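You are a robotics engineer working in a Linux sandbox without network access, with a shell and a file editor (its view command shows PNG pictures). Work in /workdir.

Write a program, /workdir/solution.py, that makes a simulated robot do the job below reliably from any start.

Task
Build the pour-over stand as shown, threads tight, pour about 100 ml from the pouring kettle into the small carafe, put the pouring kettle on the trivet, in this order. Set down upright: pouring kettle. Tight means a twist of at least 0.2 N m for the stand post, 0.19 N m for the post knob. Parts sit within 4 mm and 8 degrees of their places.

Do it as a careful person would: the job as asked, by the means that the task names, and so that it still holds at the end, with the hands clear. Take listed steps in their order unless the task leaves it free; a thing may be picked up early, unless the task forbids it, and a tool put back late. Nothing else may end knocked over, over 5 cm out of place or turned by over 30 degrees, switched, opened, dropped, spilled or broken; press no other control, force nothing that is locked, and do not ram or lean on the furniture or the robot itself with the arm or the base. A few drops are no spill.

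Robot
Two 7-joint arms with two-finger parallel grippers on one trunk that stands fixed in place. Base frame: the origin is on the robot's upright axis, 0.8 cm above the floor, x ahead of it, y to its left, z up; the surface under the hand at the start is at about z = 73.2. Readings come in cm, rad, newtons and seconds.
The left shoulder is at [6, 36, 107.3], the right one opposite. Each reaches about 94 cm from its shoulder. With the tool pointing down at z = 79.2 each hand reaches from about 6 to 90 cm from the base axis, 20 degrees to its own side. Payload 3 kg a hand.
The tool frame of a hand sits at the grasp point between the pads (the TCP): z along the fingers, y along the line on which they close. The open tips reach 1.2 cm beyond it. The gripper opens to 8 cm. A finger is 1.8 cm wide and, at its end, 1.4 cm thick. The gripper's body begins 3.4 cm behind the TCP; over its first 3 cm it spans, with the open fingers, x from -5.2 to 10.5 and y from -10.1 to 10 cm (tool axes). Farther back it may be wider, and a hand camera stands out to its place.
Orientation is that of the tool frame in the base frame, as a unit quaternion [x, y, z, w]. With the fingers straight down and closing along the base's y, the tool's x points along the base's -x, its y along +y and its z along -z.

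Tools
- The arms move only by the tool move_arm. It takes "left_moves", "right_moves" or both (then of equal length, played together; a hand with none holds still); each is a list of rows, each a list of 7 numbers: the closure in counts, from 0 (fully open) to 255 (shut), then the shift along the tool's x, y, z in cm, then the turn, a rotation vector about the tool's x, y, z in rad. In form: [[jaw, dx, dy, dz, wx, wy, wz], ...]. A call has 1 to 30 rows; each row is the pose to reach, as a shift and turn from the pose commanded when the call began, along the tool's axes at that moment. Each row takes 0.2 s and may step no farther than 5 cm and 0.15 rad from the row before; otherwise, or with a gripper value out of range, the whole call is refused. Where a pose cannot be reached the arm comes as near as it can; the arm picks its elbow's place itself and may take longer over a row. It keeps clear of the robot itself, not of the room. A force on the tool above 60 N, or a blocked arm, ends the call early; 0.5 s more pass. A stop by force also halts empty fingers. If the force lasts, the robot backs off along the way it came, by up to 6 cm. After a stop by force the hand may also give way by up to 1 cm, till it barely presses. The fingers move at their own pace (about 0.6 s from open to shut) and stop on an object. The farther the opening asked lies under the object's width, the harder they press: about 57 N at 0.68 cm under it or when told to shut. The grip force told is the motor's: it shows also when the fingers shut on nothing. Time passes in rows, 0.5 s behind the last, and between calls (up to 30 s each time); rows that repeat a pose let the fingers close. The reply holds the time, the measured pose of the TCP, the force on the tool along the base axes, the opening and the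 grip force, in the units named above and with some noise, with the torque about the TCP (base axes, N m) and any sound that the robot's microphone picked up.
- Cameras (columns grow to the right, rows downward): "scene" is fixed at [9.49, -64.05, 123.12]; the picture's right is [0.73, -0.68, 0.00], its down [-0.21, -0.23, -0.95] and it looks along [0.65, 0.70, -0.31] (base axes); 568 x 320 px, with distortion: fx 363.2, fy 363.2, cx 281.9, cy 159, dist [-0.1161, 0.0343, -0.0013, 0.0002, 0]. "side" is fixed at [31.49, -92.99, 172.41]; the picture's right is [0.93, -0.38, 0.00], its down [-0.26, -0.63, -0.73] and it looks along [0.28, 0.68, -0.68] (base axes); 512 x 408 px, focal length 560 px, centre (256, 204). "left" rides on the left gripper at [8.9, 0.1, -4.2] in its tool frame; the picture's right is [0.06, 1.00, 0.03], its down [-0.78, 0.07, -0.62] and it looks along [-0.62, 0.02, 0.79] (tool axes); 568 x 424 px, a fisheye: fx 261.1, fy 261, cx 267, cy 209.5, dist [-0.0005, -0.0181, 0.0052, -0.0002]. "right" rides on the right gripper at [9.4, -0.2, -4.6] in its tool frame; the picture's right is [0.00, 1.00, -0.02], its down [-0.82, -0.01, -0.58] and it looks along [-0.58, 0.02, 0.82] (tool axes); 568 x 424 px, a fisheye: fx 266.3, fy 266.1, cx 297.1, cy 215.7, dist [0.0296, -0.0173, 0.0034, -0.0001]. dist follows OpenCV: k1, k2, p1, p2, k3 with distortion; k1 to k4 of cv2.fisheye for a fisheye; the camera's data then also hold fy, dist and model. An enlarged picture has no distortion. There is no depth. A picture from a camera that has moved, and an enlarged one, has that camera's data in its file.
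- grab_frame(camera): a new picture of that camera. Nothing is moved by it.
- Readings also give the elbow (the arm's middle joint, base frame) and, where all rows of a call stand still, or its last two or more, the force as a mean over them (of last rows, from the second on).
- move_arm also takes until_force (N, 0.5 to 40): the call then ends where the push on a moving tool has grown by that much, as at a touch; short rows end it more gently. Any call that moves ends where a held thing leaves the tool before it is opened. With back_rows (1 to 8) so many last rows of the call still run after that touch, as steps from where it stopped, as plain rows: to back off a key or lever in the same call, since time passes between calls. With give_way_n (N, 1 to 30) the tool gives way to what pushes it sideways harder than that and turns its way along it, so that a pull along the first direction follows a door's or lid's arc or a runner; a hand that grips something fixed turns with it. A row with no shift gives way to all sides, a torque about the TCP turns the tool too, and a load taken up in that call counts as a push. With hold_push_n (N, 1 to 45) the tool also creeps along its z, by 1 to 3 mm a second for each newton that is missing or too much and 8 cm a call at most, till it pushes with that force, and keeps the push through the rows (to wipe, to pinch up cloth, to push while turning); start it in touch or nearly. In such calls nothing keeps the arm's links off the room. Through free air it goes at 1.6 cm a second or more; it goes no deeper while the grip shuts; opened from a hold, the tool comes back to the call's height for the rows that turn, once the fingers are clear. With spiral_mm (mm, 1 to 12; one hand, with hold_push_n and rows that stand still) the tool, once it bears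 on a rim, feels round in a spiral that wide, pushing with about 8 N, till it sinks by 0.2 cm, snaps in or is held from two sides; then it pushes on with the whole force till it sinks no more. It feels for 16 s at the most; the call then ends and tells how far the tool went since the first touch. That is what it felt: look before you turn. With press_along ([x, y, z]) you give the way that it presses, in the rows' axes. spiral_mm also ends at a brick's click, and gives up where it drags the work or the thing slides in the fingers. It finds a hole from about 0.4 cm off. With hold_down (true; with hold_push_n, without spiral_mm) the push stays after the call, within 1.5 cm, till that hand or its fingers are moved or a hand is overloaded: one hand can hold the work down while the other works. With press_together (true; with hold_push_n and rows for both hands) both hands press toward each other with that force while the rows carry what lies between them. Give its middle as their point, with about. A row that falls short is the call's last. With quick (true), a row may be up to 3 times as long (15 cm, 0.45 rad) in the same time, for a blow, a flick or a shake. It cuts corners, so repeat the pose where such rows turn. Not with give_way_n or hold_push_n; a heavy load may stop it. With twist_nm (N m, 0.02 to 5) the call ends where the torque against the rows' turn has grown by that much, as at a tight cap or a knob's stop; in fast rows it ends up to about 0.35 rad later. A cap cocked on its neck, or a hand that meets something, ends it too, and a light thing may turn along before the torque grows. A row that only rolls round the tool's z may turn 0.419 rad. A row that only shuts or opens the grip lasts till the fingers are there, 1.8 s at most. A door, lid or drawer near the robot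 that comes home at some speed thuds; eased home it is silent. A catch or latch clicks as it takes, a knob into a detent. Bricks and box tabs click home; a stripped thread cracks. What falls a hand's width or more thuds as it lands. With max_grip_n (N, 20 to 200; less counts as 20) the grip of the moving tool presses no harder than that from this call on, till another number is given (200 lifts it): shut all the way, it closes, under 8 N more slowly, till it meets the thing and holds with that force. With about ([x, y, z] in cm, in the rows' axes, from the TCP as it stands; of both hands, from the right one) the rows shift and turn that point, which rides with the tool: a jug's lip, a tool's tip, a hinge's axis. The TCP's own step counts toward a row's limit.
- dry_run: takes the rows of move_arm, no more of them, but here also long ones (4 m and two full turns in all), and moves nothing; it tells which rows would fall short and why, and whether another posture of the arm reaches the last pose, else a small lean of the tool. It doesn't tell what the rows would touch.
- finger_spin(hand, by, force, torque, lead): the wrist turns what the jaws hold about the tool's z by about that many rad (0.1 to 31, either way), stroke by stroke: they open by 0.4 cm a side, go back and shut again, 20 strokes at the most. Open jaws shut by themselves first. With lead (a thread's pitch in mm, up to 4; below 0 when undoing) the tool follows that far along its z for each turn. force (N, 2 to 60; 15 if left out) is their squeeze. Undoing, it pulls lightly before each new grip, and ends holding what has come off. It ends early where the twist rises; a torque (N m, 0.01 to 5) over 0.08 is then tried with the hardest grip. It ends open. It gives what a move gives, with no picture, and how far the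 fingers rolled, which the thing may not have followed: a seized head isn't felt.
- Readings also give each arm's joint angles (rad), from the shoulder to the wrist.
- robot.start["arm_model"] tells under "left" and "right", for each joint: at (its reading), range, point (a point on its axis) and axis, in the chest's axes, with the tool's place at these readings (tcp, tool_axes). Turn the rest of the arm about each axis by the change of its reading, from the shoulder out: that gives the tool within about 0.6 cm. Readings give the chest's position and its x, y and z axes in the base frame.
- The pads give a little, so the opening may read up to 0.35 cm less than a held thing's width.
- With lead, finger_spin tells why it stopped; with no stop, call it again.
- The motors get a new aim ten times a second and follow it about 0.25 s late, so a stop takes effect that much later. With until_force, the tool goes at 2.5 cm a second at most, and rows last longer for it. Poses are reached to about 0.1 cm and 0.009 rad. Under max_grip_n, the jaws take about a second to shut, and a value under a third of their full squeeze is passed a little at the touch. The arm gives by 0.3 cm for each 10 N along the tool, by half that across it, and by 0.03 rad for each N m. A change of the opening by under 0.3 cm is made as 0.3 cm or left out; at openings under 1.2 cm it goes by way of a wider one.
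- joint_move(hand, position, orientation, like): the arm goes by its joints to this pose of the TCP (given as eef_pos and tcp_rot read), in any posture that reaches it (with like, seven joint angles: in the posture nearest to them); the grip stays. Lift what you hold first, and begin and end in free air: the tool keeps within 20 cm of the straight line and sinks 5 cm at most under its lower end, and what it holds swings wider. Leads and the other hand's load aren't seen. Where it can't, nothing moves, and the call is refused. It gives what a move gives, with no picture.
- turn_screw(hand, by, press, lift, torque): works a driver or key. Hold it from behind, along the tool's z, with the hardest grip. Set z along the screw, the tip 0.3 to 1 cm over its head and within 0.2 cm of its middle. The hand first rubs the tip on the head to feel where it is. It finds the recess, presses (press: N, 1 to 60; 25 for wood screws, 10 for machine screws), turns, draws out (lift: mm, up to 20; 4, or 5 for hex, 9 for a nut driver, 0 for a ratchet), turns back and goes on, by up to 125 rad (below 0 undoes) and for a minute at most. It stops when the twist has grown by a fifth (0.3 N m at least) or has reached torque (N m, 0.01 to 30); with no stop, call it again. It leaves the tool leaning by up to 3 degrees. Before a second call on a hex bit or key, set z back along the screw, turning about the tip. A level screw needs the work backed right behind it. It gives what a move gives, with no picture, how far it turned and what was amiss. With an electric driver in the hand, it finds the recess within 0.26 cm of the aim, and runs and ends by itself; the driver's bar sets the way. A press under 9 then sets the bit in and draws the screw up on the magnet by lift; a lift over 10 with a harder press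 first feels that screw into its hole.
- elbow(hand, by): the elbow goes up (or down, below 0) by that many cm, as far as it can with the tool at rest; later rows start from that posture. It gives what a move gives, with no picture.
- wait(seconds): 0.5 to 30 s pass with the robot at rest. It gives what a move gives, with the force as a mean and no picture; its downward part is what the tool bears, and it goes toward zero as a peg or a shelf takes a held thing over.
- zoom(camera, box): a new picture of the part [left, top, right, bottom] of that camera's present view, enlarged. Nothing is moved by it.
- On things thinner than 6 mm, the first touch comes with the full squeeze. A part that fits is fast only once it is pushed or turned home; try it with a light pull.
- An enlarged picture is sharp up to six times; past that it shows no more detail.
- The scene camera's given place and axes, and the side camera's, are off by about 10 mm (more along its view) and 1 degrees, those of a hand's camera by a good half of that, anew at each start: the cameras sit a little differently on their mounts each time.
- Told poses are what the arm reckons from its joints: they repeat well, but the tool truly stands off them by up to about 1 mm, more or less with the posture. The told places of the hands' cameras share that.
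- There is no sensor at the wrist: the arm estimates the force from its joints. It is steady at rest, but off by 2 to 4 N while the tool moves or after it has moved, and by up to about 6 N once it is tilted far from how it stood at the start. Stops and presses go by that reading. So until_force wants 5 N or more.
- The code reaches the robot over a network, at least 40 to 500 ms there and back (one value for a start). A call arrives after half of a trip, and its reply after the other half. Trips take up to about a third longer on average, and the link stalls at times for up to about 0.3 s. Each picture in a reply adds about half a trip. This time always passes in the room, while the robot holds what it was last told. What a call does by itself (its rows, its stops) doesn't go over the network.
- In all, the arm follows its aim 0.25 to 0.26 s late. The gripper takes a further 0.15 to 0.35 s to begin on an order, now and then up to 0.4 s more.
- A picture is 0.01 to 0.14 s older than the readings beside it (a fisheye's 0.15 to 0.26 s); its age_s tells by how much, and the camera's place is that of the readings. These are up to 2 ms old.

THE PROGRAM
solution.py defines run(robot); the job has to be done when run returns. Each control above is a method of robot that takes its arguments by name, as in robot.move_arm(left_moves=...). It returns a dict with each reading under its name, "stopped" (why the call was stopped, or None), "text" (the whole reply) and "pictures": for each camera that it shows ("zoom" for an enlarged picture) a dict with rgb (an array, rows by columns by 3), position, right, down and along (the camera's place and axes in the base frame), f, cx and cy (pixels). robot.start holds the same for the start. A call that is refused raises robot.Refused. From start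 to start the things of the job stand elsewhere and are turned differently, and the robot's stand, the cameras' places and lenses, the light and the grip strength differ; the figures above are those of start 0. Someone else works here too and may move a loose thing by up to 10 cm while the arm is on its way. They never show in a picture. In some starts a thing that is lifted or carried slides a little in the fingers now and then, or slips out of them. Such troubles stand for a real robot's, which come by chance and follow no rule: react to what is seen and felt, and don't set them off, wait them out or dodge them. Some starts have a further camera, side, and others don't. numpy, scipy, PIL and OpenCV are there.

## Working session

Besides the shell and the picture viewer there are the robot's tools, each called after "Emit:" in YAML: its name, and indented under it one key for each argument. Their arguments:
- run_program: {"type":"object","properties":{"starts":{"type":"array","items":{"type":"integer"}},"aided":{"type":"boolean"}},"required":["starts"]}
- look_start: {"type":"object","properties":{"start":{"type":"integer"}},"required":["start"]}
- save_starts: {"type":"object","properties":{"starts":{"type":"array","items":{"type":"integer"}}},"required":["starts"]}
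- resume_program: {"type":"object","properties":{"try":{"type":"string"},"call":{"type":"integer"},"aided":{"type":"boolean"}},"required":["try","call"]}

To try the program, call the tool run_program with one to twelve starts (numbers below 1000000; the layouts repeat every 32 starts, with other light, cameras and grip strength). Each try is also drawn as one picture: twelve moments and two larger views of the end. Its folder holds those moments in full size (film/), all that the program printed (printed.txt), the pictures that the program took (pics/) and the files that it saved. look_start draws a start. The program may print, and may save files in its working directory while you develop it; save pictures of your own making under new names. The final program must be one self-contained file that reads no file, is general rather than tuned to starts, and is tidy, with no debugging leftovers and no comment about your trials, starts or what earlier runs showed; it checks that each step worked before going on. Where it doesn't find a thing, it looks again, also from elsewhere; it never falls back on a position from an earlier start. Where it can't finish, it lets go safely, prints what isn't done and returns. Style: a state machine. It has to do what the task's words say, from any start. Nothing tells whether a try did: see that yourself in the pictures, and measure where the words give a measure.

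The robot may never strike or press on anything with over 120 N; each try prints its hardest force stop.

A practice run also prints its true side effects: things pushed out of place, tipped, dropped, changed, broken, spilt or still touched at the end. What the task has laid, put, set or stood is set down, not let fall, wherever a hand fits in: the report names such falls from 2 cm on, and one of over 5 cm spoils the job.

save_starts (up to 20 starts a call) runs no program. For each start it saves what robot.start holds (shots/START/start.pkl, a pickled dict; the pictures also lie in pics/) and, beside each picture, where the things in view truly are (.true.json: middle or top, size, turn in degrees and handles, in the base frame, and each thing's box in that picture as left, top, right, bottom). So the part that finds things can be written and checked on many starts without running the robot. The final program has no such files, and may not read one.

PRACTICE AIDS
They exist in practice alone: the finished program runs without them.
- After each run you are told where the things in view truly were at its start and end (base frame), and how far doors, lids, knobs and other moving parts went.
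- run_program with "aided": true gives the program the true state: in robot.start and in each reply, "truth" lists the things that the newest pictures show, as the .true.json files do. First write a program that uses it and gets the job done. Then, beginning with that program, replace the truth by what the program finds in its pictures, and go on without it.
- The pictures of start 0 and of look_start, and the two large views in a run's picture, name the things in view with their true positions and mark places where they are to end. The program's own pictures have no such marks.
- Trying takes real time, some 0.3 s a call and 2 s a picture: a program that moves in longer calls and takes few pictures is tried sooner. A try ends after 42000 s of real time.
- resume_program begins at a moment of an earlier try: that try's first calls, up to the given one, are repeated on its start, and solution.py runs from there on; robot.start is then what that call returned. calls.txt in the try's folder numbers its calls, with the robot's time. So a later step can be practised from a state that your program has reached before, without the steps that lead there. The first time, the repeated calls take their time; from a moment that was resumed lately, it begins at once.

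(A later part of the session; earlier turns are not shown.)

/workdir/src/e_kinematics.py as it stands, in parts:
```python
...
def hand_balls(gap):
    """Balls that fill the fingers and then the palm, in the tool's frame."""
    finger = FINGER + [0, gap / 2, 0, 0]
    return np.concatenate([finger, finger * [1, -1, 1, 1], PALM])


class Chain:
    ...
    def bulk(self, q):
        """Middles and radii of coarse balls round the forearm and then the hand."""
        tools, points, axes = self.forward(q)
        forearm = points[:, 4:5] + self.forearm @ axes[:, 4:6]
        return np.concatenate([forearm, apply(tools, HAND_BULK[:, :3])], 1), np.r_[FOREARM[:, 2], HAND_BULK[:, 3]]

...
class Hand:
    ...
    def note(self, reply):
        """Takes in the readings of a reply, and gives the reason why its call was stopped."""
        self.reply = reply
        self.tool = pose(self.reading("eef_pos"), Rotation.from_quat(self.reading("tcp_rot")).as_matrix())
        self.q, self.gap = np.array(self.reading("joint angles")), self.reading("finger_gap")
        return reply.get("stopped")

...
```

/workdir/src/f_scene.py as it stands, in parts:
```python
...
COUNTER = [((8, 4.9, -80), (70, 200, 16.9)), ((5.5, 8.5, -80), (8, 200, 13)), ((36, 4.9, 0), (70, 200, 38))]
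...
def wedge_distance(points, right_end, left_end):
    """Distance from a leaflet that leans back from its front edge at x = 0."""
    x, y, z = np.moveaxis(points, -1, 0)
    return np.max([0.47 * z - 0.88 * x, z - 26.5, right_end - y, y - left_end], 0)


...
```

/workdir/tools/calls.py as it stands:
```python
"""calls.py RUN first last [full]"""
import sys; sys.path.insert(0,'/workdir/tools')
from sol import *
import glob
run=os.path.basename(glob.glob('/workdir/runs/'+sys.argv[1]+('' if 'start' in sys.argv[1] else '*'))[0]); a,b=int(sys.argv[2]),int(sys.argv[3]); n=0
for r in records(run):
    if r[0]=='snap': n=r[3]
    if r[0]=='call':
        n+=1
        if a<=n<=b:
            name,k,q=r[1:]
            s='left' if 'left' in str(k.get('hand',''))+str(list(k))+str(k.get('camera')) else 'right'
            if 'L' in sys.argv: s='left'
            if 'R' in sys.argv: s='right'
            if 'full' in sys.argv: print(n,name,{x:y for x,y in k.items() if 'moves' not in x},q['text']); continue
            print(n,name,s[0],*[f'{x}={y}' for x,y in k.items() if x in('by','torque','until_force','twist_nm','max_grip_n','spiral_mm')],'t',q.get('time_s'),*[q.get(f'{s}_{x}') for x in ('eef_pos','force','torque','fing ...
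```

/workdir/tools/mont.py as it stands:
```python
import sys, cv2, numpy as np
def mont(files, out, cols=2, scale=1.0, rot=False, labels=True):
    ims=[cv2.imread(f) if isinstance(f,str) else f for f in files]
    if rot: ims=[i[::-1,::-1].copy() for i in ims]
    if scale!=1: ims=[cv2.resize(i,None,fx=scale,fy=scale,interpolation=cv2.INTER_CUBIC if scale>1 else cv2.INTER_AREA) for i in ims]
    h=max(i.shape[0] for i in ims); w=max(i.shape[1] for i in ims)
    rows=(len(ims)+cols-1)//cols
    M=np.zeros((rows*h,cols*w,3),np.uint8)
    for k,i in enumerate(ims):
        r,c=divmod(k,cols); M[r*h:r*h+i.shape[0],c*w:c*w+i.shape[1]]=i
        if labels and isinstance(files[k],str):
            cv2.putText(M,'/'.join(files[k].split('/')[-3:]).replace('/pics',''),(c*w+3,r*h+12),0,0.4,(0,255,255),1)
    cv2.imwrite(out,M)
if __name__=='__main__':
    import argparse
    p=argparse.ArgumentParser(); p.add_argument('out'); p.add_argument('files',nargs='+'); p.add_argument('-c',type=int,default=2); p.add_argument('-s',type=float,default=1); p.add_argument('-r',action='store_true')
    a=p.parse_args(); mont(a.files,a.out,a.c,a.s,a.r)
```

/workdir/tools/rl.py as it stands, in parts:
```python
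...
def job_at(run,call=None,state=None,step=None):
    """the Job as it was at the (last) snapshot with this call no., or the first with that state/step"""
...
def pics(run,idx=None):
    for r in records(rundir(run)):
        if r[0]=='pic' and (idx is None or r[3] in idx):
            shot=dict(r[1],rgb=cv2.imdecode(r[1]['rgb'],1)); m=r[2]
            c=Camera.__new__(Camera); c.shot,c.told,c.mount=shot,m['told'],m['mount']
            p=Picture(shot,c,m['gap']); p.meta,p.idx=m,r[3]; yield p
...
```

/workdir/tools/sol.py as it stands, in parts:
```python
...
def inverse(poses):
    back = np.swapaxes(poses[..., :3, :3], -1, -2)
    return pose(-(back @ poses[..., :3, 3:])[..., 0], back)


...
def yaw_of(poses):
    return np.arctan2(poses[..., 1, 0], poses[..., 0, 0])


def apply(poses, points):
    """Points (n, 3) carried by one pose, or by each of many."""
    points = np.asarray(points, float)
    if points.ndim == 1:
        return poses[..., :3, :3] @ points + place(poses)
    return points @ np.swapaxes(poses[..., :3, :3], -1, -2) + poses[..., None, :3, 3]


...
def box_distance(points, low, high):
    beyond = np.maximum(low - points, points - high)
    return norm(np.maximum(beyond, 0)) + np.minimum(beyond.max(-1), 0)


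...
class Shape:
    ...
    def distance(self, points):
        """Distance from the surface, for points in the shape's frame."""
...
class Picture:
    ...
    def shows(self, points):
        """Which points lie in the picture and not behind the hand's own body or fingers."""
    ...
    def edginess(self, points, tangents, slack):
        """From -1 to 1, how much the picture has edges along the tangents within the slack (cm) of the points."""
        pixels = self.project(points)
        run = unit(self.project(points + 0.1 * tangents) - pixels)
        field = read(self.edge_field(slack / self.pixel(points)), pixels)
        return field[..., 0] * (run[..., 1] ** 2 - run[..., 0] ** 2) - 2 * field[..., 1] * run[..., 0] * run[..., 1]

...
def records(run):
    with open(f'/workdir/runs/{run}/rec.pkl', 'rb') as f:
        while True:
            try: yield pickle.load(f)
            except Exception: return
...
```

View /workdir/tmp/a.png

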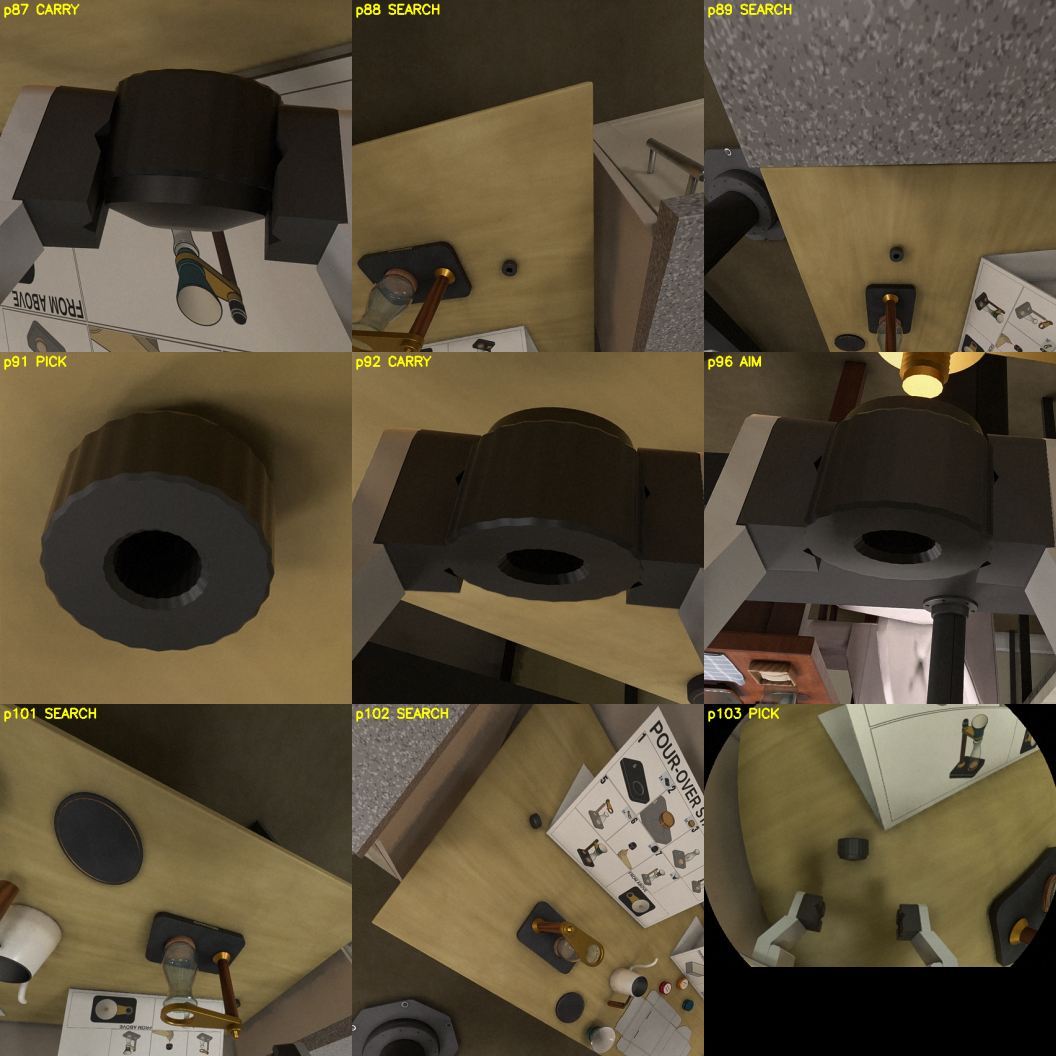

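```bash
cd /workdir/tools && python calls.py 047_start12 286 290 L; python calls.py 047_start12 354 372 L | cut -c1-170; python - <<'E'
from rl import *
for r in records('047_start12'):
    if r[0]=='snap': s=r
P=s[2]['scene']['poses']; print('room',P['room'][:3,3],np.degrees(yaw_of(P['room'])),'leaflet',P['leaflet'][:3,3],np.degrees(yaw_of(P['leaflet'])))
E
ls ../runs/047_start12/film; cat rl.py; cat ../runs/047_start12/printed.txt | tail -5 | cut -c1-300
```

```text
286 move_arm l t 579.2 [82.53, 11.69, 79.66] [-1.0, -1.2, -1.5] [0.14, -0.21, -0.16] 2.51 
287 zoom l t None None None None None 
288 joint_move l t 582.5 [79.12, 15.03, 107.19] [-1.1, -1.6, -2.6] [0.27, -0.29, -0.15] 2.51 
289 joint_move l t 584.9 [69.23, 16.48, 79.56] [-0.1, -2.0, -1.0] [0.35, -0.07, -0.19] 0.0 stopped (left hand): the held thing left
290 move_arm l max_grip_n=200 t 586.6 [69.23, 16.47, 79.56] [-0.1, -1.9, -0.9] [0.35, -0.07, -0.19] 4.37 
354 move_arm l max_grip_n=200 t 721.8 [54.65, 17.05, 133.85] [-2.8, -0.5, -0.7] [0.05, -0.03, -0.19] 4.41 
355 joint_move l t 724.7 [55.26, -15.47, 152.07] [-2.4, -2.4, 0.4] [0.3, 0.13, -0.16] 4.41 
356 joint_move l t 727.6 [86.83, 15.34, 82.4] [-2.5, -1.0, -0.3] [0.14, 0.0, -0.27] 4.41 stopped (left hand): the force on the to
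357 move_arm l max_grip_n=200 t 728.6 [86.84, 15.36, 82.5] [-2.0, -0.8, 0.2] [0.15, 0.08, -0.3] 4.41 
358 move_arm l max_grip_n=200 t 731.2 [86.83, 15.35, 82.49] [-2.2, -0.6, 0.1] [0.13, 0.06, -0.31] 4.41 
359 joint_move l t 732.9 [82.25, -5.88, 111.18] [-2.7, -0.7, 0.2] [0.19, 0.0, -0.12] 4.41 
360 joint_move l t 734.8 [92.18, 4.73, 104.25] [-3.7, -1.6, 0.9] [-0.03, -0.04, -0.17] 4.41 
361 joint_move l t 736.5 [87.31, 14.96, 82.7] [-3.5, -1.0, -1.6] [0.1, -0.34, -0.18] 4.41 stopped (left hand): the force on the to
362 move_arm l max_grip_n=200 t 737.5 [87.35, 14.99, 82.65] [-3.3, -1.2, -0.9] [0.14, -0.24, -0.18] 4.41 
363 move_arm l max_grip_n=200 t 740.0 [87.35, 14.99, 82.65] [-3.2, -1.3, -0.7] [0.15, -0.22, -0.18] 4.41 
364 joint_move l t 741.6 [86.69, 15.03, 81.71] [-1.8, -1.8, 0.4] [0.16, 0.05, -0.18] 4.41 stopped (left hand): the arm was blocked
365 move_arm l max_grip_n=200 t 742.6 [86.64, 15.01, 81.69] [-1.8, -1.8, 0.2] [0.16, 0.05, -0.17] 4.41 
366 move_arm l max_grip_n=200 t 745.2 [86.64, 15.01, 81.7] [-1.8, -1.7, 0.2] [0.15, 0.04, -0.17] 4.41 
367 joint_move l t 747.9 [70.36, -16.31, 133.16] [-2.6, -4.2, 1.2] [0.35, 0.13, 0.09] 4.41 
368 joint_move l t 750.3 [86.44, 15.03, 81.5] [-1.8, -1.4, 1.0] [0.35, 0.07, -0.18] 4.41 
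369 move_arm l t 751.3 [86.48, 15.06, 81.51] [-2.0, -1.7, 0.8] [0.37, 0.05, -0.19] 4.41 
370 grab_frame l t None None None None None 
371 zoom l t None None None None None 
372 move_arm l until_force=8 t 754.0 [86.44, 15.01, 81.32] [-2.7, -0.8, 0.9] [0.19, -0.01, -0.27] 4.41 stopped in row 4 (left hand): the arm wa
room [52.42 28.7  74.  ] -2.803679089038577 leaflet [ 92.43 -10.55  74.  ] 4.136007037663593
00_0s.png
01_27s.png
02_65s.png
03_99s.png
04_152s.png
05_192s.png
06_243s.png
07_306s.png
08_386s.png
09_508s.png
10_630s.png
11_754s.png
"""helpers on recorded runs"""
import sys,glob; sys.path.insert(0,'/workdir/tools')
from sol import *
from mont import mont
def rundir(a): return os.path.basename(sorted(glob.glob('/workdir/runs/'+(a.replace(':','_start') if ':' in a else a+'*')))[0])
class Fake:
    Refused=KeyError
    def __init__(s,st): s.start=st
SH={}
def job_at(run,call=None,state=None,step=None):
    """the Job as it was at the (last) snapshot with this call no., or the first with that state/step"""
    snap=None
    for r in records(rundir(run)):
        if r[0]=='start': st=r[1]
        if r[0]=='snap' and (call is None or r[3]==call) and state in (None,r[2]['state']) and step in (None,*r[2]['job']['todo'][:1]):
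            snap=r
            if state or step: break
    job=D.job=Job(Fake(st)); job.scene.shapes=SH.setdefault('s',job.scene.shapes); restore(job,snap[2]); return job
def pics(run,idx=None):
    for r in records(rundir(run)):
        if r[0]=='pic' and (idx is None or r[3] in idx):
            shot=dict(r[1],rgb=cv2.imdecode(r[1]['rgb'],1)); m=r[2]
            c=Camera.__new__(Camera); c.shot,c.told,c.mount=shot,m['told'],m['mount']
            p=Picture(shot,c,m['gap']); p.meta,p.idx=m,r[3]; yield p
def draw(p,pts,im,col=(255,0,255)):
    for u in p.project(pts):
        if np.all(abs(u)<2000): cv2.circle(im,tuple(int(round(v*8)) for v in u),4,col,-1,cv2.LINE_AA,3)
def overlay(p,items=None,plain=False):
    im=p.shot['rgb'][...,::-1].copy(); m=p.meta; S=SH.setdefault('s',None) or SH.update(s=build_shapes()) or SH['s']
    if items is None: items=list(m['poses'].items())+([(m['held'],m['tool']@m['hold'])] if m['held'] else [])
    for n,at in items*(not plain):
        X=apply(at,S[n].contour(apply(inverse(at),p.eye))[0]); draw(p,X[p.shows(X)],im)
    cv2.putText(im,'p%d %s'%(p.idx,m['state']),(5,22),0,.7,(0,255,255),2); return im
if __name__=='__main__':
    # rl.py RUN i,j,k cols scale [plain]
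    idx=[int(v) for v in sys.argv[2].split(',')]
    mont([overlay(p,plain='plain' in sys.argv) for p in pics(sys.argv[1],idx)],'/workdir/tmp/a.png',int(sys.argv[3]),float(sys.argv[4]))
Trouble in PICK: the left hand did not arrive: stopped (left hand): the force on the tool passed its limit at 80 N (the readings are from after the stop); the commanded pose is now the measured one
Trouble in PICK: the left hand did not arrive: stopped (left hand): the force on the tool passed its limit at 169 N (the readings are from after the stop); the commanded pose is now the measured one
Trouble in PICK: the left hand did not arrive: stopped (left hand): the arm was blocked (hand on something outside); the commanded pose is now the measured one
Trouble in PICK: the hand met something on its way to the knob
poured 0 cpu 60
```

View /workdir/runs/047_start12/film.png

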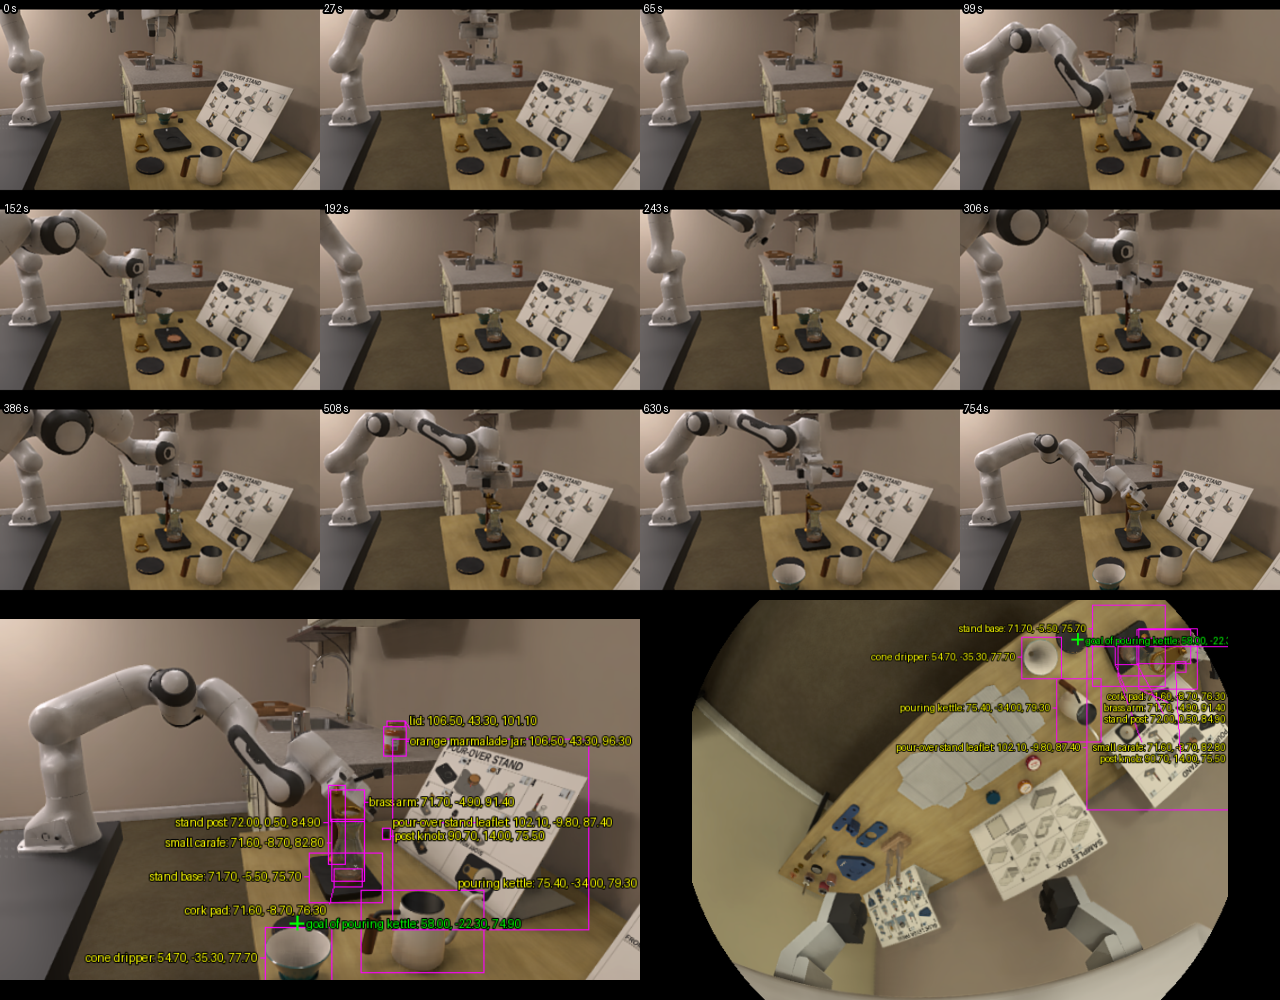

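```bash
cd /workdir/tools && python - <<'E'
from rl import *
job=job_at('047:12'); sc=job.scene; h=job.hands[0]
n=0
for r in records('047_start12'):
    if r[0]=='snap': n=r[3]
    if r[0]=='call':
        n+=1
        if n in (356,361,364,372):
            h.note(r[3]); b=hand_balls(h.gap); M=apply(h.tool,b[:,:3]); R=b[:,3]
            mm,rr=h.chain.bulk(h.q[None]); 
            print(n,h.q,'tool z',h.tool[:3,2],'x',h.tool[:3,0], r[3]['text'][:300] if n==372 else '')
            for nm,(m,r_) in dict(hand=(M,R),arm=(mm[0],rr)).items():
                room=apply(inverse(sc.poses['room']),m)
                d={'counter%d'%i:(box_distance(room,*box)-r_) for i,box in enumerate(COUNTER)}
                d['leaf']=wedge_distance(apply(inverse(sc.poses['leaflet']),m),-21,21)-r_
                for k,at in sc.poses.items():
                    if isinstance(sc.shapes[k],Shape): d[k]=sc.shapes[k].distance(apply(inverse(at),m))-r_
                print('  ',nm,{k:(round(float(v.min()),1),int(v.argmin())) for k,v in d.items() if v.min()<6})
E
python rl.py 047:12 102,103,89,88 2 0.9
```

```text
356 [-0.2   1.2   0.53  1.3  -0.73  0.02 -3.1 ] tool z [ 0.62 -0.37 -0.7 ] x [ 0.61 -0.34  0.72] 
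   hand {'counter0': (3.4, 44), 'counter2': (4.4, 44), 'knob': (5.8, 24)}
   arm {'counter0': (0.7, 7), 'counter2': (4.7, 12), 'leaf': (5.6, 15), 'knob': (5.5, 15)}
361 [-0.21  1.24  0.56  1.26 -0.78  0.02 -3.12] tool z [ 0.63 -0.38 -0.68] x [ 0.57 -0.37  0.74] 
   hand {'counter0': (3.8, 44), 'counter2': (4.4, 44), 'knob': (5.9, 24)}
   arm {'counter0': (0.6, 7), 'counter2': (4.8, 12), 'leaf': (5.3, 15), 'knob': (5.5, 15)}
364 [-0.2   1.23  0.55  1.28 -0.78  0.03 -3.1 ] tool z [ 0.61 -0.37 -0.7 ] x [ 0.59 -0.37  0.72] 
   hand {'counter0': (3.8, 44), 'counter2': (4.7, 44), 'knob': (5.1, 24)}
   arm {'counter0': (0.6, 7), 'counter2': (4.9, 12), 'leaf': (5.4, 15), 'knob': (4.9, 15)}
372 [-0.2   1.23  0.54  1.29 -0.78  0.03 -3.09] tool z [ 0.61 -0.37 -0.7 ] x [ 0.6  -0.36  0.71] time_s: 754.0
left_eef_pos: [86.44, 15.01, 81.32]
left_tcp_rot: [0.889, -0.247, 0.372, 0.104]
left_force: [-2.7, -0.8, 0.9]
left_torque: [0.19, -0.01, -0.27]
left_finger_gap: 4.41
left_grasp_force: 0.1
left_joint angles: [-0.201, 1.229, 0.543, 1.29, -0.78, 0.026, -3.087]
left_elbow: [38.31, 38.3, 11
   hand {'counter0': (3.8, 44), 'counter2': (4.8, 44), 'knob': (4.8, 24)}
   arm {'counter0': (0.6, 6), 'counter2': (5.0, 12), 'leaf': (5.4, 15), 'knob': (4.8, 15)}
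```

View /workdir/tmp/a.png

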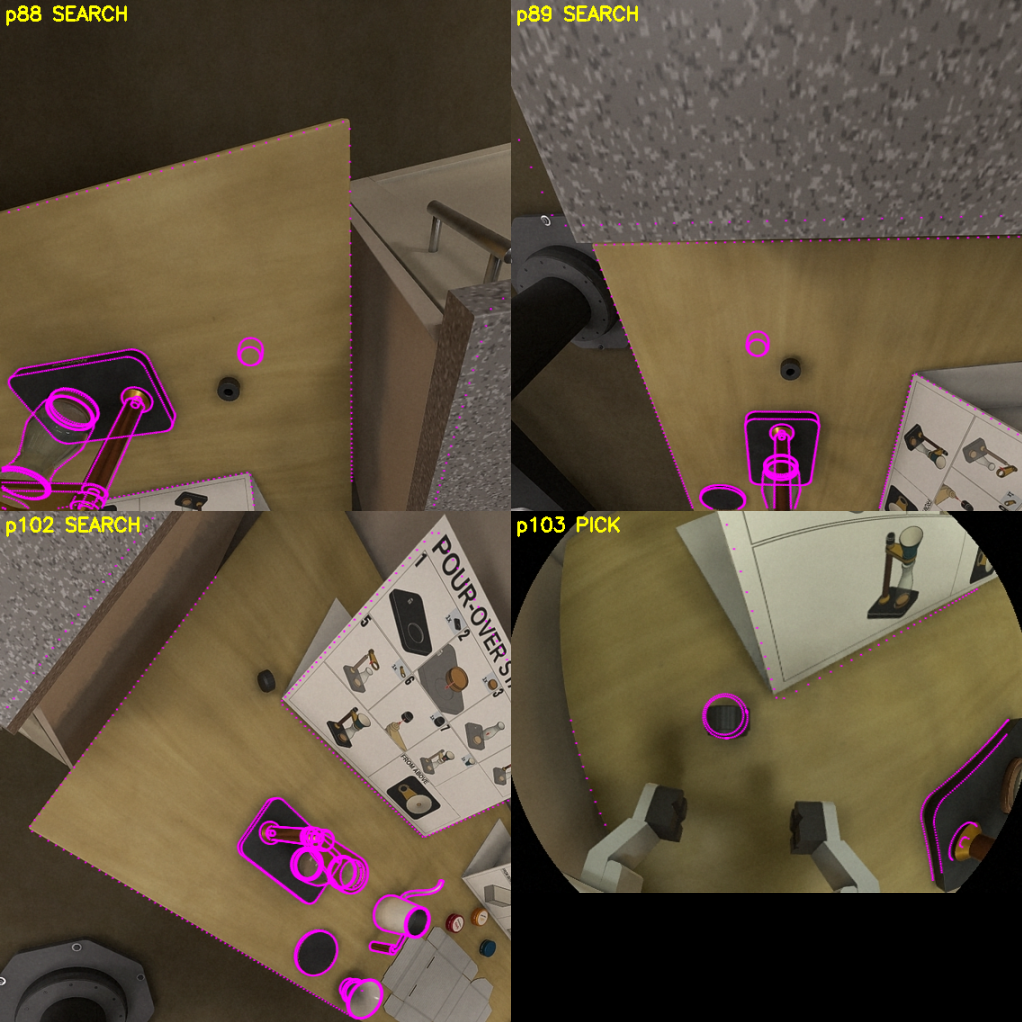

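```bash
cd /workdir && cat src/d_vision.py
```

```text
from c_things import *


# ---------------------------------------------------------------- pictures

OPPONENT = np.array([[1 / 3, 1 / 3, 1 / 3], [1, -1, 0], [0.5, 0.5, -1]], np.float32)


def camera_pose(shot):
    return frame(shot["position"], shot["along"], shot["right"])


def through_lens(shot, points):
    """Pixels of points given in the camera's frame."""
    flat = points[..., :2] / np.maximum(points[..., 2:], 1e-3)
    if shot.get("model") == "fisheye":
        radius = norm(points[..., :2]) + 1e-9
        angle = np.arctan2(radius, points[..., 2])
        flat = points[..., :2] * (angle * np.polyval([*shot["dist"][::-1], 1], angle ** 2) / radius)[..., None]
    return flat * [shot["f"], shot.get("fy", shot["f"])] + [shot["cx"], shot["cy"]]


def read(image, pixels):
    flat = np.resize(pixels.astype(np.float32), (pixels.size // 2048 + 1, 1024, 2))
    values = cv2.remap(image, np.clip(flat, -9, 9000), None, cv2.INTER_LINEAR, borderMode=cv2.BORDER_REPLICATE)
    return values.reshape(-1, image.shape[2])[:pixels.size // 2].reshape(pixels.shape[:-1] + image.shape[2:])


def ramp(value, zero, one):
    return np.clip((value - zero) / (one - zero), 0, 1)


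class Camera:
    """A hand's camera: where it is said to sit on the tool, and where it does sit."""

    def __init__(self, shot, tool):
        self.shot = shot
        self.told = self.mount = inverse(tool) @ camera_pose(shot)

    def box(self, tool, points):
        """The square part of the view that holds the points, or None if they are out of view."""
        pixels = through_lens(self.shot, apply(inverse(tool @ self.mount), points))
        size = self.shot["rgb"].shape[1::-1]
        low, high = np.clip(pixels.min(0), 0, size), np.clip(pixels.max(0), 0, size)
        return [int(v) for v in (*low, *high)] if min(high - low) > 8 else None


class Picture:
    def __init__(self, shot, camera, gap):
        self.shot, self.camera, self.gap, self.made = shot, camera, gap, {}
        self.tool, self.table_colour = camera_pose(shot) @ inverse(camera.told), None

    @property
    def eye(self):
        return place(self.tool @ self.camera.mount)

    def project(self, points):
        return through_lens(self.shot, apply(inverse(self.tool @ self.camera.mount), points))

    def pixel(self, points):
        """The size of a pixel at these points."""
        local = apply(inverse(self.tool @ self.camera.mount), points)
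        far = norm(local) if self.shot.get("model") else np.maximum(local[..., 2], 0.6 * norm(local))
        return np.median(far) / self.shot["f"]

    def holds(self, points):
        pixels = self.project(points)
        return np.all((pixels > 2) & (pixels < np.array(self.shot["rgb"].shape[1::-1]) - 3), -1)

    def shows(self, points):
        """Which points lie in the picture and not behind the hand's own body or fingers."""
        eye = place(self.camera.mount)
        ray = apply(inverse(self.tool), points) - eye
        seen = self.holds(points) & (unit(ray) @ self.camera.mount[:3, 2] > 0.52)
        for x in (1.05, 0, -1.05):
            share = (x - eye[0]) / np.minimum(ray[..., 0], -1e-6)
            out, z = abs(eye[1] + ray[..., 1] * share) - self.gap / 2, eye[2] + ray[..., 2] * share
            finger = (out > ramp(z, -0.8, -1.0) - 0.12) & (out < 1.4 + 1.1 * ramp(z, -0.4, -2.1))
            seen &= (share > 1) | (z > 1.3) | ((z > -3.0) & ~finger)
        return seen

    def colours(self, blur):
        """Lightness, redness and yellowness on a log scale, blurred by about that many pixels."""
        key = "colours", round(2 * np.log2(max(blur, 0.7)))
        if key not in self.made:
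            logs = np.log(self.shot["rgb"].astype(np.float32) + 20) @ OPPONENT.T
            self.made[key] = cv2.GaussianBlur(logs, (0, 0), 2 ** (key[1] / 2))
        return self.made[key]

    def edge_field(self, width):
        """The way that edges run, as a vector of the doubled angle, spread over about that many pixels."""
        key = "edges", round(2 * np.log2(max(width, 1)))
        if key not in self.made:
            width = 2 ** (key[1] / 2)
            dy, dx = np.gradient(self.colours(width / 4), axis=(0, 1))
            tensor = np.stack([(dx * dx - dy * dy).sum(-1), (2 * dx * dy).sum(-1), (dx * dx + dy * dy).sum(-1)], -1)
            tensor = cv2.GaussianBlur(tensor / np.sqrt(tensor[..., 2:] + 1e-6), (0, 0), width / 1.6)
            self.made[key] = tensor[..., :2] / (tensor[..., 2:] + 0.04 / width)
        return self.made[key]

    def edginess(self, points, tangents, slack):
        """From -1 to 1, how much the picture has edges along the tangents within the slack (cm) of the points."""
        pixels = self.project(points)
        run = unit(self.project(points + 0.1 * tangents) - pixels)
        field = read(self.edge_field(slack / self.pixel(points)), pixels)
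        return field[..., 0] * (run[..., 1] ** 2 - run[..., 0] ** 2) - 2 * field[..., 1] * run[..., 0] * run[..., 1]

    def match(self, points, tangents, reach):
        """For contour points: the way across, how far that way the best edge lies, and how clear it is."""
        across = unit(np.cross(points - self.eye, tangents))
        along = unit(np.cross(across, points - self.eye))
        pixel = self.pixel(points)
        reach = max(reach, 2.5 * pixel)
        step = reach / 7
        offsets = np.arange(-9, 10) * step
        blur = max(0.7, 0.5 * step / pixel)
        strips = points + along * np.array([-2, 0, 2])[:, None, None, None] * blur * pixel + across * offsets[:, None, None]
        colours = read(self.colours(blur), self.project(strips))
        jump = norm(np.gradient(colours.mean(0), axis=0)) * 2.5 * blur * pixel / step
        drift = norm(colours[2] - colours[0]) * 0.6
        clarity = jump ** 2 / (jump ** 2 + 6 * drift ** 2 + 0.035 ** 2)
        peak = (jump[1:-1] > jump[:-2]) & (jump[1:-1] >= jump[2:])
        merit = (clarity * np.sqrt(jump) * np.exp(-(offsets[:, None] / reach) ** 2))[1:-1] * peak
        best, each = merit.argmax(0) + 1, np.arange(len(points))
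        before, top, after = (jump[best + k, each] for k in (-1, 0, 1))
        offset = offsets[best] + step * np.clip(0.5 * (after - before) / (2 * top - before - after + 1e-9), -0.5, 0.5)
        return across, offset, clarity[best, each] * peak.any(0)

    def gauge(self, spots):
        """Notes how the table looks, from spots of which a good part are bare. Tones are judged against that."""
        colours = read(self.colours(1), self.project(spots[self.shows(spots)]))
        if len(colours) < 20:
            colours = self.colours(1).reshape(-1, 3)
        self.table_colour = np.median(colours[colours[:, 2] >= np.median(colours[:, 2])], 0)

    def tones(self, points):
        """From 0 to 1, how much the colour at each point is of each tone."""
        light, red, yellow = np.moveaxis(read(self.colours(0.12 / self.pixel(points)), self.project(points)), -1, 0)
        table = self.table_colour
        light, pale = light - table[0], ramp(yellow / table[2], 0.8, 0.55)
        return np.stack([0 * light, ramp(light, 0.0, -0.25) * pale, ramp(light, -0.25, 0.1) * pale,
                         ramp(light, -0.05, -0.3) * ramp(red - table[1], -0.05, 0.05) * ramp(yellow / table[2], 0.25, 0.45),
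                         ramp(light, -0.7, -0.4) * (1 - pale), ramp(red, 0.02, -0.1),
                         ramp(yellow / table[2], 0.97, 0.85) * ramp(light, -0.6, -0.35) * ramp(light, 0.35, 0.2)], -1)


# ---------------------------------------------------------------- fitting shapes to pictures

def in_sight(picture, points, covers):
    seen = picture.shows(points)
    for shape, at in covers:
        back = inverse(at)
        seen[seen] = ~shape.hides(apply(back, points[seen] + 0.7 * unit(picture.eye - points[seen])), apply(back, picture.eye))
    return seen


def sight_edges(picture, shape, at, reach, covers):
    """The shape's contour points in sight, with the way across, the offset and clarity of their edges, and weights."""
    points, tangents, weight = shape.contour(apply(inverse(at), picture.eye))
    points, tangents = apply(at, points), tangents @ at[:3, :3].T
    weight = weight * norm(np.cross(unit(points - picture.eye), tangents))
    seen = in_sight(picture, points, covers)
    if seen.sum() < 8:
        return None
    return points[seen], *picture.match(points[seen], tangents[seen], reach), weight[seen]


def levers(points, across, axes):
    """How a small shift and turn in the given frame moves the points across their edges."""
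    points, across = apply(inverse(axes), points), across @ axes[:3, :3]
    return np.concatenate([across, np.cross(points, across)], -1)


def nudge(change):
    return pose(change[:3]) @ turn(*change[3:])


def robust_solve(rows, spread_of, so_far):
    """The change that best explains the (levers, offsets, weights, tolerance) rows, within the given spreads."""
    lever, offset, weight, tolerance = (np.concatenate(v) for v in zip(*rows))
    stiffness, change = 1 / np.maximum(spread_of, 1e-5) ** 2, np.zeros(len(so_far))
    for widen in (2, 1.5, 1, 1, 1):
        trust = weight / (1 + ((offset - lever @ change) / (widen * tolerance)) ** 2) ** 2
        change = np.linalg.solve(lever.T @ (lever * trust[:, None]) + np.diag(stiffness),
                                 lever.T @ (trust * offset) - stiffness * so_far)
    return change


def fit(shape, at, pictures, freedom, covers=(), axes=None, reaches=(0.8, 0.4, 0.2, 0.12)):
    """The pose near the given one whose contours best meet the pictures' edges; freedom is its spread in the axes."""
    axes, moved = pose(apply(at, shape.middle)) if axes is None else axes, np.zeros(6)
    relative = inverse(axes) @ at
    for reach in reaches:
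        rows = []
        for picture in pictures:
            if edges := sight_edges(picture, shape, axes @ relative, reach, covers):
                points, across, offset, clarity, weight = edges
                pixel = picture.pixel(points)
                rows.append((levers(points, across, axes), offset, weight * clarity / (0.1 + pixel) ** 2,
                             np.full(len(points), max(0.5 * reach, pixel))))
        if rows:
            change = robust_solve(rows, np.array(freedom), moved)
            axes, moved = axes @ nudge(change), moved + change
    return axes @ relative


def support(shape, at, pictures, covers=()):
    """The shares of the shape's contours and of its tones that the pictures bear out, or None if it is out of sight."""
    met, whole, toned = 0, 0, []
    for picture in pictures:
        if edges := sight_edges(picture, shape, at, 0.2, covers):
            points, _, offset, clarity, weight = edges
            met += weight @ (ramp(clarity, 0.15, 0.65) * ramp(abs(offset) - picture.pixel(points), 0.14, 0.04))
            whole += weight.sum()
        if edges and picture.table_colour is not None:
            points, tones = shape.patches(apply(inverse(at), picture.eye))
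            points = apply(at, points)
            seen = in_sight(picture, points, covers)
            if seen.any():
                toned.extend(picture.tones(points[seen])[np.arange(seen.sum()), tones[seen]])
    return (met / whole, np.mean(toned or 1)) if whole else None


def calibrate(finger_pictures, shape=None, at=None, pictures=()):
    """Sets the cameras' mounts by the look of their own fingers and of one thing, and gives that thing's pose."""
    cameras = list(dict.fromkeys(picture.camera for picture in finger_pictures))
    spreads = np.concatenate([[1, 1, 1, 0.02, 0.02, 0.02] * len(cameras), [3, 3, 3, 0, 0, 0.2]])

    def row(picture, points, across, offset, weight, tolerance, of_thing=0):
        lever, first = np.zeros((len(points), len(spreads))), 6 * cameras.index(picture.camera)
        lever[:, first:first + 6], lever[:, -6:] = -levers(points, across, picture.tool), of_thing
        return lever, offset, weight, np.full(len(points), tolerance)

    for reach in (0.2, 0.15, 0.1, 0.07, 0.07):
        rows = []
        for picture in finger_pictures:
            points, tangents, _ = finger_wire(picture.gap).edges
            points, tangents = apply(picture.tool, points), tangents @ picture.tool[:3, :3].T
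            across, offset, clarity = picture.match(points, tangents, reach)
            rows.append(row(picture, points, across, offset, clarity * picture.holds(points) / 0.03 ** 2, 0.5 * reach))
        for picture in pictures:
            if edges := sight_edges(picture, shape, at, 4 * reach, ()):
                points, across, offset, clarity, weight = edges
                rows.append(row(picture, points, across, offset, weight * clarity / 0.3 ** 2, 2 * reach,
                                levers(points, across, at)))
        change = robust_solve(rows, spreads, 0 * spreads).reshape(-1, 6)
        for camera, its_change in zip(cameras, change):
            camera.mount = nudge(its_change) @ camera.mount
        at = at if shape is None else at @ nudge(change[-1])
    return at


def rough_mount(finger_pictures):
    """Shifts a camera's mount till its fingers lie about where its pictures show them."""
    shifts = np.mgrid[-1.5:1.6:0.25, -1.2:1.3:0.12, -1.5:1.6:0.12].reshape(3, -1).T
    score = 0
    for picture in finger_pictures:
        points, tangents, _ = (v[::3] for v in finger_wire(picture.gap).edges)
        held = picture.holds(apply(picture.tool, points))
        score += picture.edginess(apply(picture.tool, points[held] - shifts[:, None]),
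                                  tangents[held] @ picture.tool[:3, :3].T, 0.14).sum(1)
    camera = finger_pictures[0].camera
    camera.mount = pose(shifts[np.argmax(score)]) @ camera.mount


class Sweep:
    """Looks for shapes all over a part of the table, by maps of edges and tones at each height."""

    def __init__(self, pictures, low, high, floor, step=0.4, slack=0.5):
        self.pictures, self.step, self.slack, self.levels = pictures, step, slack, {}
        self.grid = np.moveaxis(np.mgrid[low[0]:high[0]:step, low[1]:high[1]:step, floor:floor + 1:2][..., 0], 0, -1)

    def level(self, height):
        if height not in self.levels:
            points, total, count = self.grid + UP * height, np.zeros(self.grid.shape[:2] + (9,)), 0.3
            for picture in self.pictures:
                seen = picture.shows(points)
                if seen.any():
                    ways = [picture.edginess(points[seen], heading(k * np.pi / 4), self.slack) for k in range(4)]
                    total[seen] += np.c_[(ways[0] - ways[2]) / 2, (ways[1] - ways[3]) / 2, picture.tones(points[seen])]
                    count += seen[..., None]
            self.levels[height] = np.moveaxis(total / count, -1, 0).astype(np.float32)
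        return self.levels[height]

    def _gather(self, points, channels, weights):
        total = np.zeros(self.grid.shape[:2], np.float32)
        for point, channel, weight in zip(points, channels, weights):
            i, j = np.round(point[:2] / self.step).astype(int)
            source = self.level(round(point[2]))[channel, max(i, 0):i if i < 0 else None, max(j, 0):j if j < 0 else None]
            total[max(-i, 0):-i if i > 0 else None, max(-j, 0):-j if j > 0 else None] += np.float32(weight) * source
        return total

    def find(self, shape, rest, yaws, count):
        """The likeliest poses of a shape that lies as in the rest pose, turned by one of the yaws."""
        above = apply(inverse(rest), UP * 300)
        points, tangents, weight = shape.contour(above)
        some = np.searchsorted(np.cumsum(weight), (np.arange(70) + 0.5) / 70 * weight.sum())
        spots, tones = shape.patches(above)
        few = slice(None, None, len(spots) // 30 + 1)
        scores = []
        for at in turn(z=yaws) @ rest:
            run = tangents[some] @ at[:3, :3].T
            score = self._gather(np.tile(apply(at, points[some]), (2, 1)), np.repeat([0, 1], 70),
                                 np.r_[run[:, 0] ** 2 - run[:, 1] ** 2, 2 * run[:, 0] * run[:, 1]] / 70)
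            if len(spots):
                score *= 0.3 + self._gather(apply(at, spots[few]), tones[few] + 2, np.ones(30)) / len(spots[few])
            scores.append(score)
        scores = np.array(scores)
        best = np.argpartition(-scores, 2000, None)[:2000]
        found = []
        for k, i, j in zip(*np.unravel_index(best[np.argsort(-scores.flat[best])], scores.shape)):
            if len(found) < count and all(norm(self.grid[i, j] - p) > 2 or abs(wrap(yaws[k] - y)) > 0.6 for p, y in found):
                found.append((self.grid[i, j], yaws[k]))
        return [pose(p) @ turn(z=y) @ rest for p, y in found]


def water_levels(now, empty):
    """Compares two (picture, carafe's pose). Tells whether the floor has turned blue with water, and gives volumes (ml)
    with how well the far edge of a calm surface shows at each as the topmost change."""
    heights = np.arange(0.35, 8, 0.04)
    radii = np.interp(heights, *np.transpose(CARAFE_INSIDE[-2::-1])[::-1])

    def edges_and_floor(picture, carafe):
        away = place(carafe) - picture.eye
        ways = heading(np.arctan2(away[1], away[0]) + np.linspace(-1, 1, 31))
        arcs = place(carafe) + UP * heights[:, None, None] + ways * radii[:, None, None]
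        disc = place(carafe) + UP * heights[0] + np.r_[ways, -ways] * np.linspace(0.5, 1.7, 4)[:, None, None]
        colours = picture.colours(0.04 / picture.pixel(arcs))
        under, over, floor = (read(colours, picture.project(points)) for points in (arcs - 0.11 * UP, arcs + 0.11 * UP, disc))
        return under - over, np.median(floor, (0, 1)) - np.median(over[heights > 5], (0, 1))

    (edges, floor), (old_edges, old_floor) = edges_and_floor(*now), edges_and_floor(*empty)
    light, red, yellow = np.moveaxis(edges - old_edges, -1, 0)
    change = 0.6 * abs(light) - red - yellow - 0.3 * ndimage.maximum_filter1d(norm(old_edges), 5, 0)
    merit = ndimage.gaussian_filter1d((0.7 * ramp(change, 0.02, 0.09) + 0.3 * ramp(change, 0.02, 0.4)).mean(1), 1.5)
    higher = np.r_[np.maximum.accumulate(merit[::-1])[::-1][10:], np.zeros(10)]
    return sum((old_floor - floor)[1:]) > 0.065, np.cumsum(np.pi * radii ** 2 * 0.04), merit - higher
```

```bash
cd /workdir/tools && cat sim.py | head -30; cat > cnt.py <<'E'
"""counter offset per layout from survey pictures"""
from rl import *
runs=[f'034:{k}' for k in (0,1,2,3,4,5,6,7,9)]+[f'047:{k}' for k in (3,8,10,11,12,13,14,15)]
for run in runs:
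    try: job=job_at(run,state='SEARCH')
    except Exception as e: print(run,'none'); continue
    room=job.scene.poses['room']
    P=[p for p in pics(run,range(16)) if p.idx in (3,7,8,10,12,14)]
    for p in P: p.camera.mount=job.hands[p.meta['side']=='right'].camera.mount
    dy,dz=np.mgrid[-4:4.01:0.1,-3:3.01:0.1]
    sc=0; n=[]
    for p in P:
        pts=np.stack(np.broadcast_arrays(np.arange(9,45,1.)[:,None,None],4.9+dy,16.9+dz),-1)
        X=apply(room,pts.reshape(-1,3)); s=p.shows(X)
        e=(p.edginess(X,room[:3,0],0.2)*s).reshape(pts.shape[:-1]); sc=sc+e.sum(0); n.append(int(s.reshape(pts.shape[:-1])[:,40,30].sum()))
    i=np.unravel_index(sc.argmax(),sc.shape)
    print(run,'dy %.1f dz %.1f score %.0f (model %.0f)'%(dy[i],dz[i],sc.max(),sc[40,30]),n,'best at dz=0: %.1f %.0f'%(dy[sc[:,30].argmax(),0],sc[:,30].max()), 'yaw %.1f'%np.degrees(yaw_of(room)))
E
python cnt.py
```

```text
"""sim.py [starts]: runs the state machine on kinematics alone (no vision), from surveyed scenes"""
from rl import *
SC={s:f'034:{s}' for s in (0,1,2,3,4,5,6,7,9,11,12)}; SC.update({14:'035:14',15:'035:15',10:'028',8:'036:8',13:'036:13'})
def mock(job,out):
    def swing(h,a,q): h.t+=abs(q-h.q).max()*3+.5; h.q,h.tool=q.copy(),h.chain.forward(q[None])[0][0]
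    def follow(h,way,pace,**o):
        if 'until_force' in o and h.held: way=[shift(z=0.7)@way[-1]]
        a=h.tool
        for b in way:
            far,ang=apart(a,b)
            for s in np.linspace(0,1,int(far/2+ang/.1)+2)[1:]:
                q,sl=h.chain.track(h.q[None],blend(a,b,s)[None])
                if sl[0]<0: out.append(f'[SLACK {job.state.name} {sl[0]:.2f}]')
                h.q=q[0]
            a=b
        h.tool=a.copy()
    def grip(h,o,f=200): h.gap=o if o else (job.width if h is job.hand else 0)
    Hand.swing,Hand.follow,Hand.grip=swing,follow,grip
    Hand.stay=lambda h,n,**o:None; Hand.look=lambda h,p=None:None
    def stroke(t,p,n): h=job.hand; h.follow([h.tool@turn(z=(1.3*len(job.todo)%4-h.wound())/2)],1); return True
    job.stroke=stroke; Hand.roll=lambda *a:None; Hand.reading=lambda h,n:h.reply.get(f"{h.side}_{n}")
    for h in job.hands: h.t=0
    job.measure=job.measure_hold=job.check_surroundings=lambda *a:None
    job.check=job.step_done
    def pour():
        hand,helper,scene=job.hand,job.helper,job.scene; helper.grip(8)
        job.travel(helper,*job.planner.level_view(helper,yaw_of(job.goal))); out.append('view%.1f'%job.planner.last_cost)
        job.tip(MOST_TILT); r=job.planner.arm_room(hand,hand.q[None])[0]
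        if r<1.5: out.append('[ARMS %.1f]'%r)
        job.tip(0.); return job.step_done()
034:0 dy -0.8 dz -0.1 score 104 (model 10) [36, 20, 36, 31, 11, 0] best at dz=0: -0.8 103 yaw 1.1
034:1 dy -0.8 dz 0.0 score 93 (model 9) [36, 22, 32, 28, 0, 0] best at dz=0: -0.8 93 yaw 8.5
034:2 dy -0.9 dz 0.1 score 91 (model 11) [36, 36, 28, 30, 0, 0] best at dz=0: -0.9 90 yaw -3.9
034:3 dy -0.8 dz 0.1 score 87 (model 18) [22, 29, 30, 29, 2, 0] best at dz=0: -0.8 86 yaw 8.1
034:4 dy -0.6 dz -0.1 score 82 (model 18) [36, 34, 36, 0, 7, 0] best at dz=0: -0.7 80 yaw -8.8
034:5 dy -0.8 dz 0.1 score 91 (model 17) [36, 25, 35, 20, 0, 0] best at dz=0: -0.7 91 yaw 1.0
034:6 dy -0.8 dz 0.0 score 88 (model 23) [36, 34, 36, 0, 12, 0] best at dz=0: -0.8 88 yaw -2.0
034:7 dy -0.9 dz 0.1 score 101 (model 17) [36, 32, 36, 27, 4, 0] best at dz=0: -0.8 100 yaw 10.2
034:9 dy -0.9 dz 0.1 score 106 (model 19) [36, 36, 35, 31, 0, 0] best at dz=0: -0.8 105 yaw -10.9
047:3 dy -0.8 dz 0.1 score 86 (model 19) [22, 29, 30, 29, 1, 0] best at dz=0: -0.7 83 yaw 8.1
047:8 dy -0.8 dz 0.0 score 77 (model 26) [35, 32, 36, 16, 0, 0] best at dz=0: -0.8 77 yaw -14.8
047:10 dy -0.6 dz -0.4 score 72 (model 3) [33, 7, 29, 24, 0, 0] best at dz=0: -0.8 71 yaw 13.6
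047:11 dy -0.8 dz 0.1 score 99 (model 23) [36, 31, 29, 24, 3, 0] best at dz=0: -0.7 97 yaw 9.1
047:12 dy -0.8 dz 0.0 score 102 (model 19) [36, 36, 36, 29, 0, 0] best at dz=0: -0.8 102 yaw -2.8
047:13 dy -0.8 dz 0.0 score 79 (model 16) [36, 32, 36, 0, 0, 0] best at dz=0: -0.8 79 yaw 3.7
047:14 dy -0.8 dz 0.0 score 83 (model 19) [36, 36, 36, 0, 0, 0] best at dz=0: -0.8 83 yaw -2.8
047:15 dy -0.8 dz 0.0 score 92 (model 17) [36, 36, 36, 0, 10, 0] best at dz=0: -0.8 92 yaw -2.2
```

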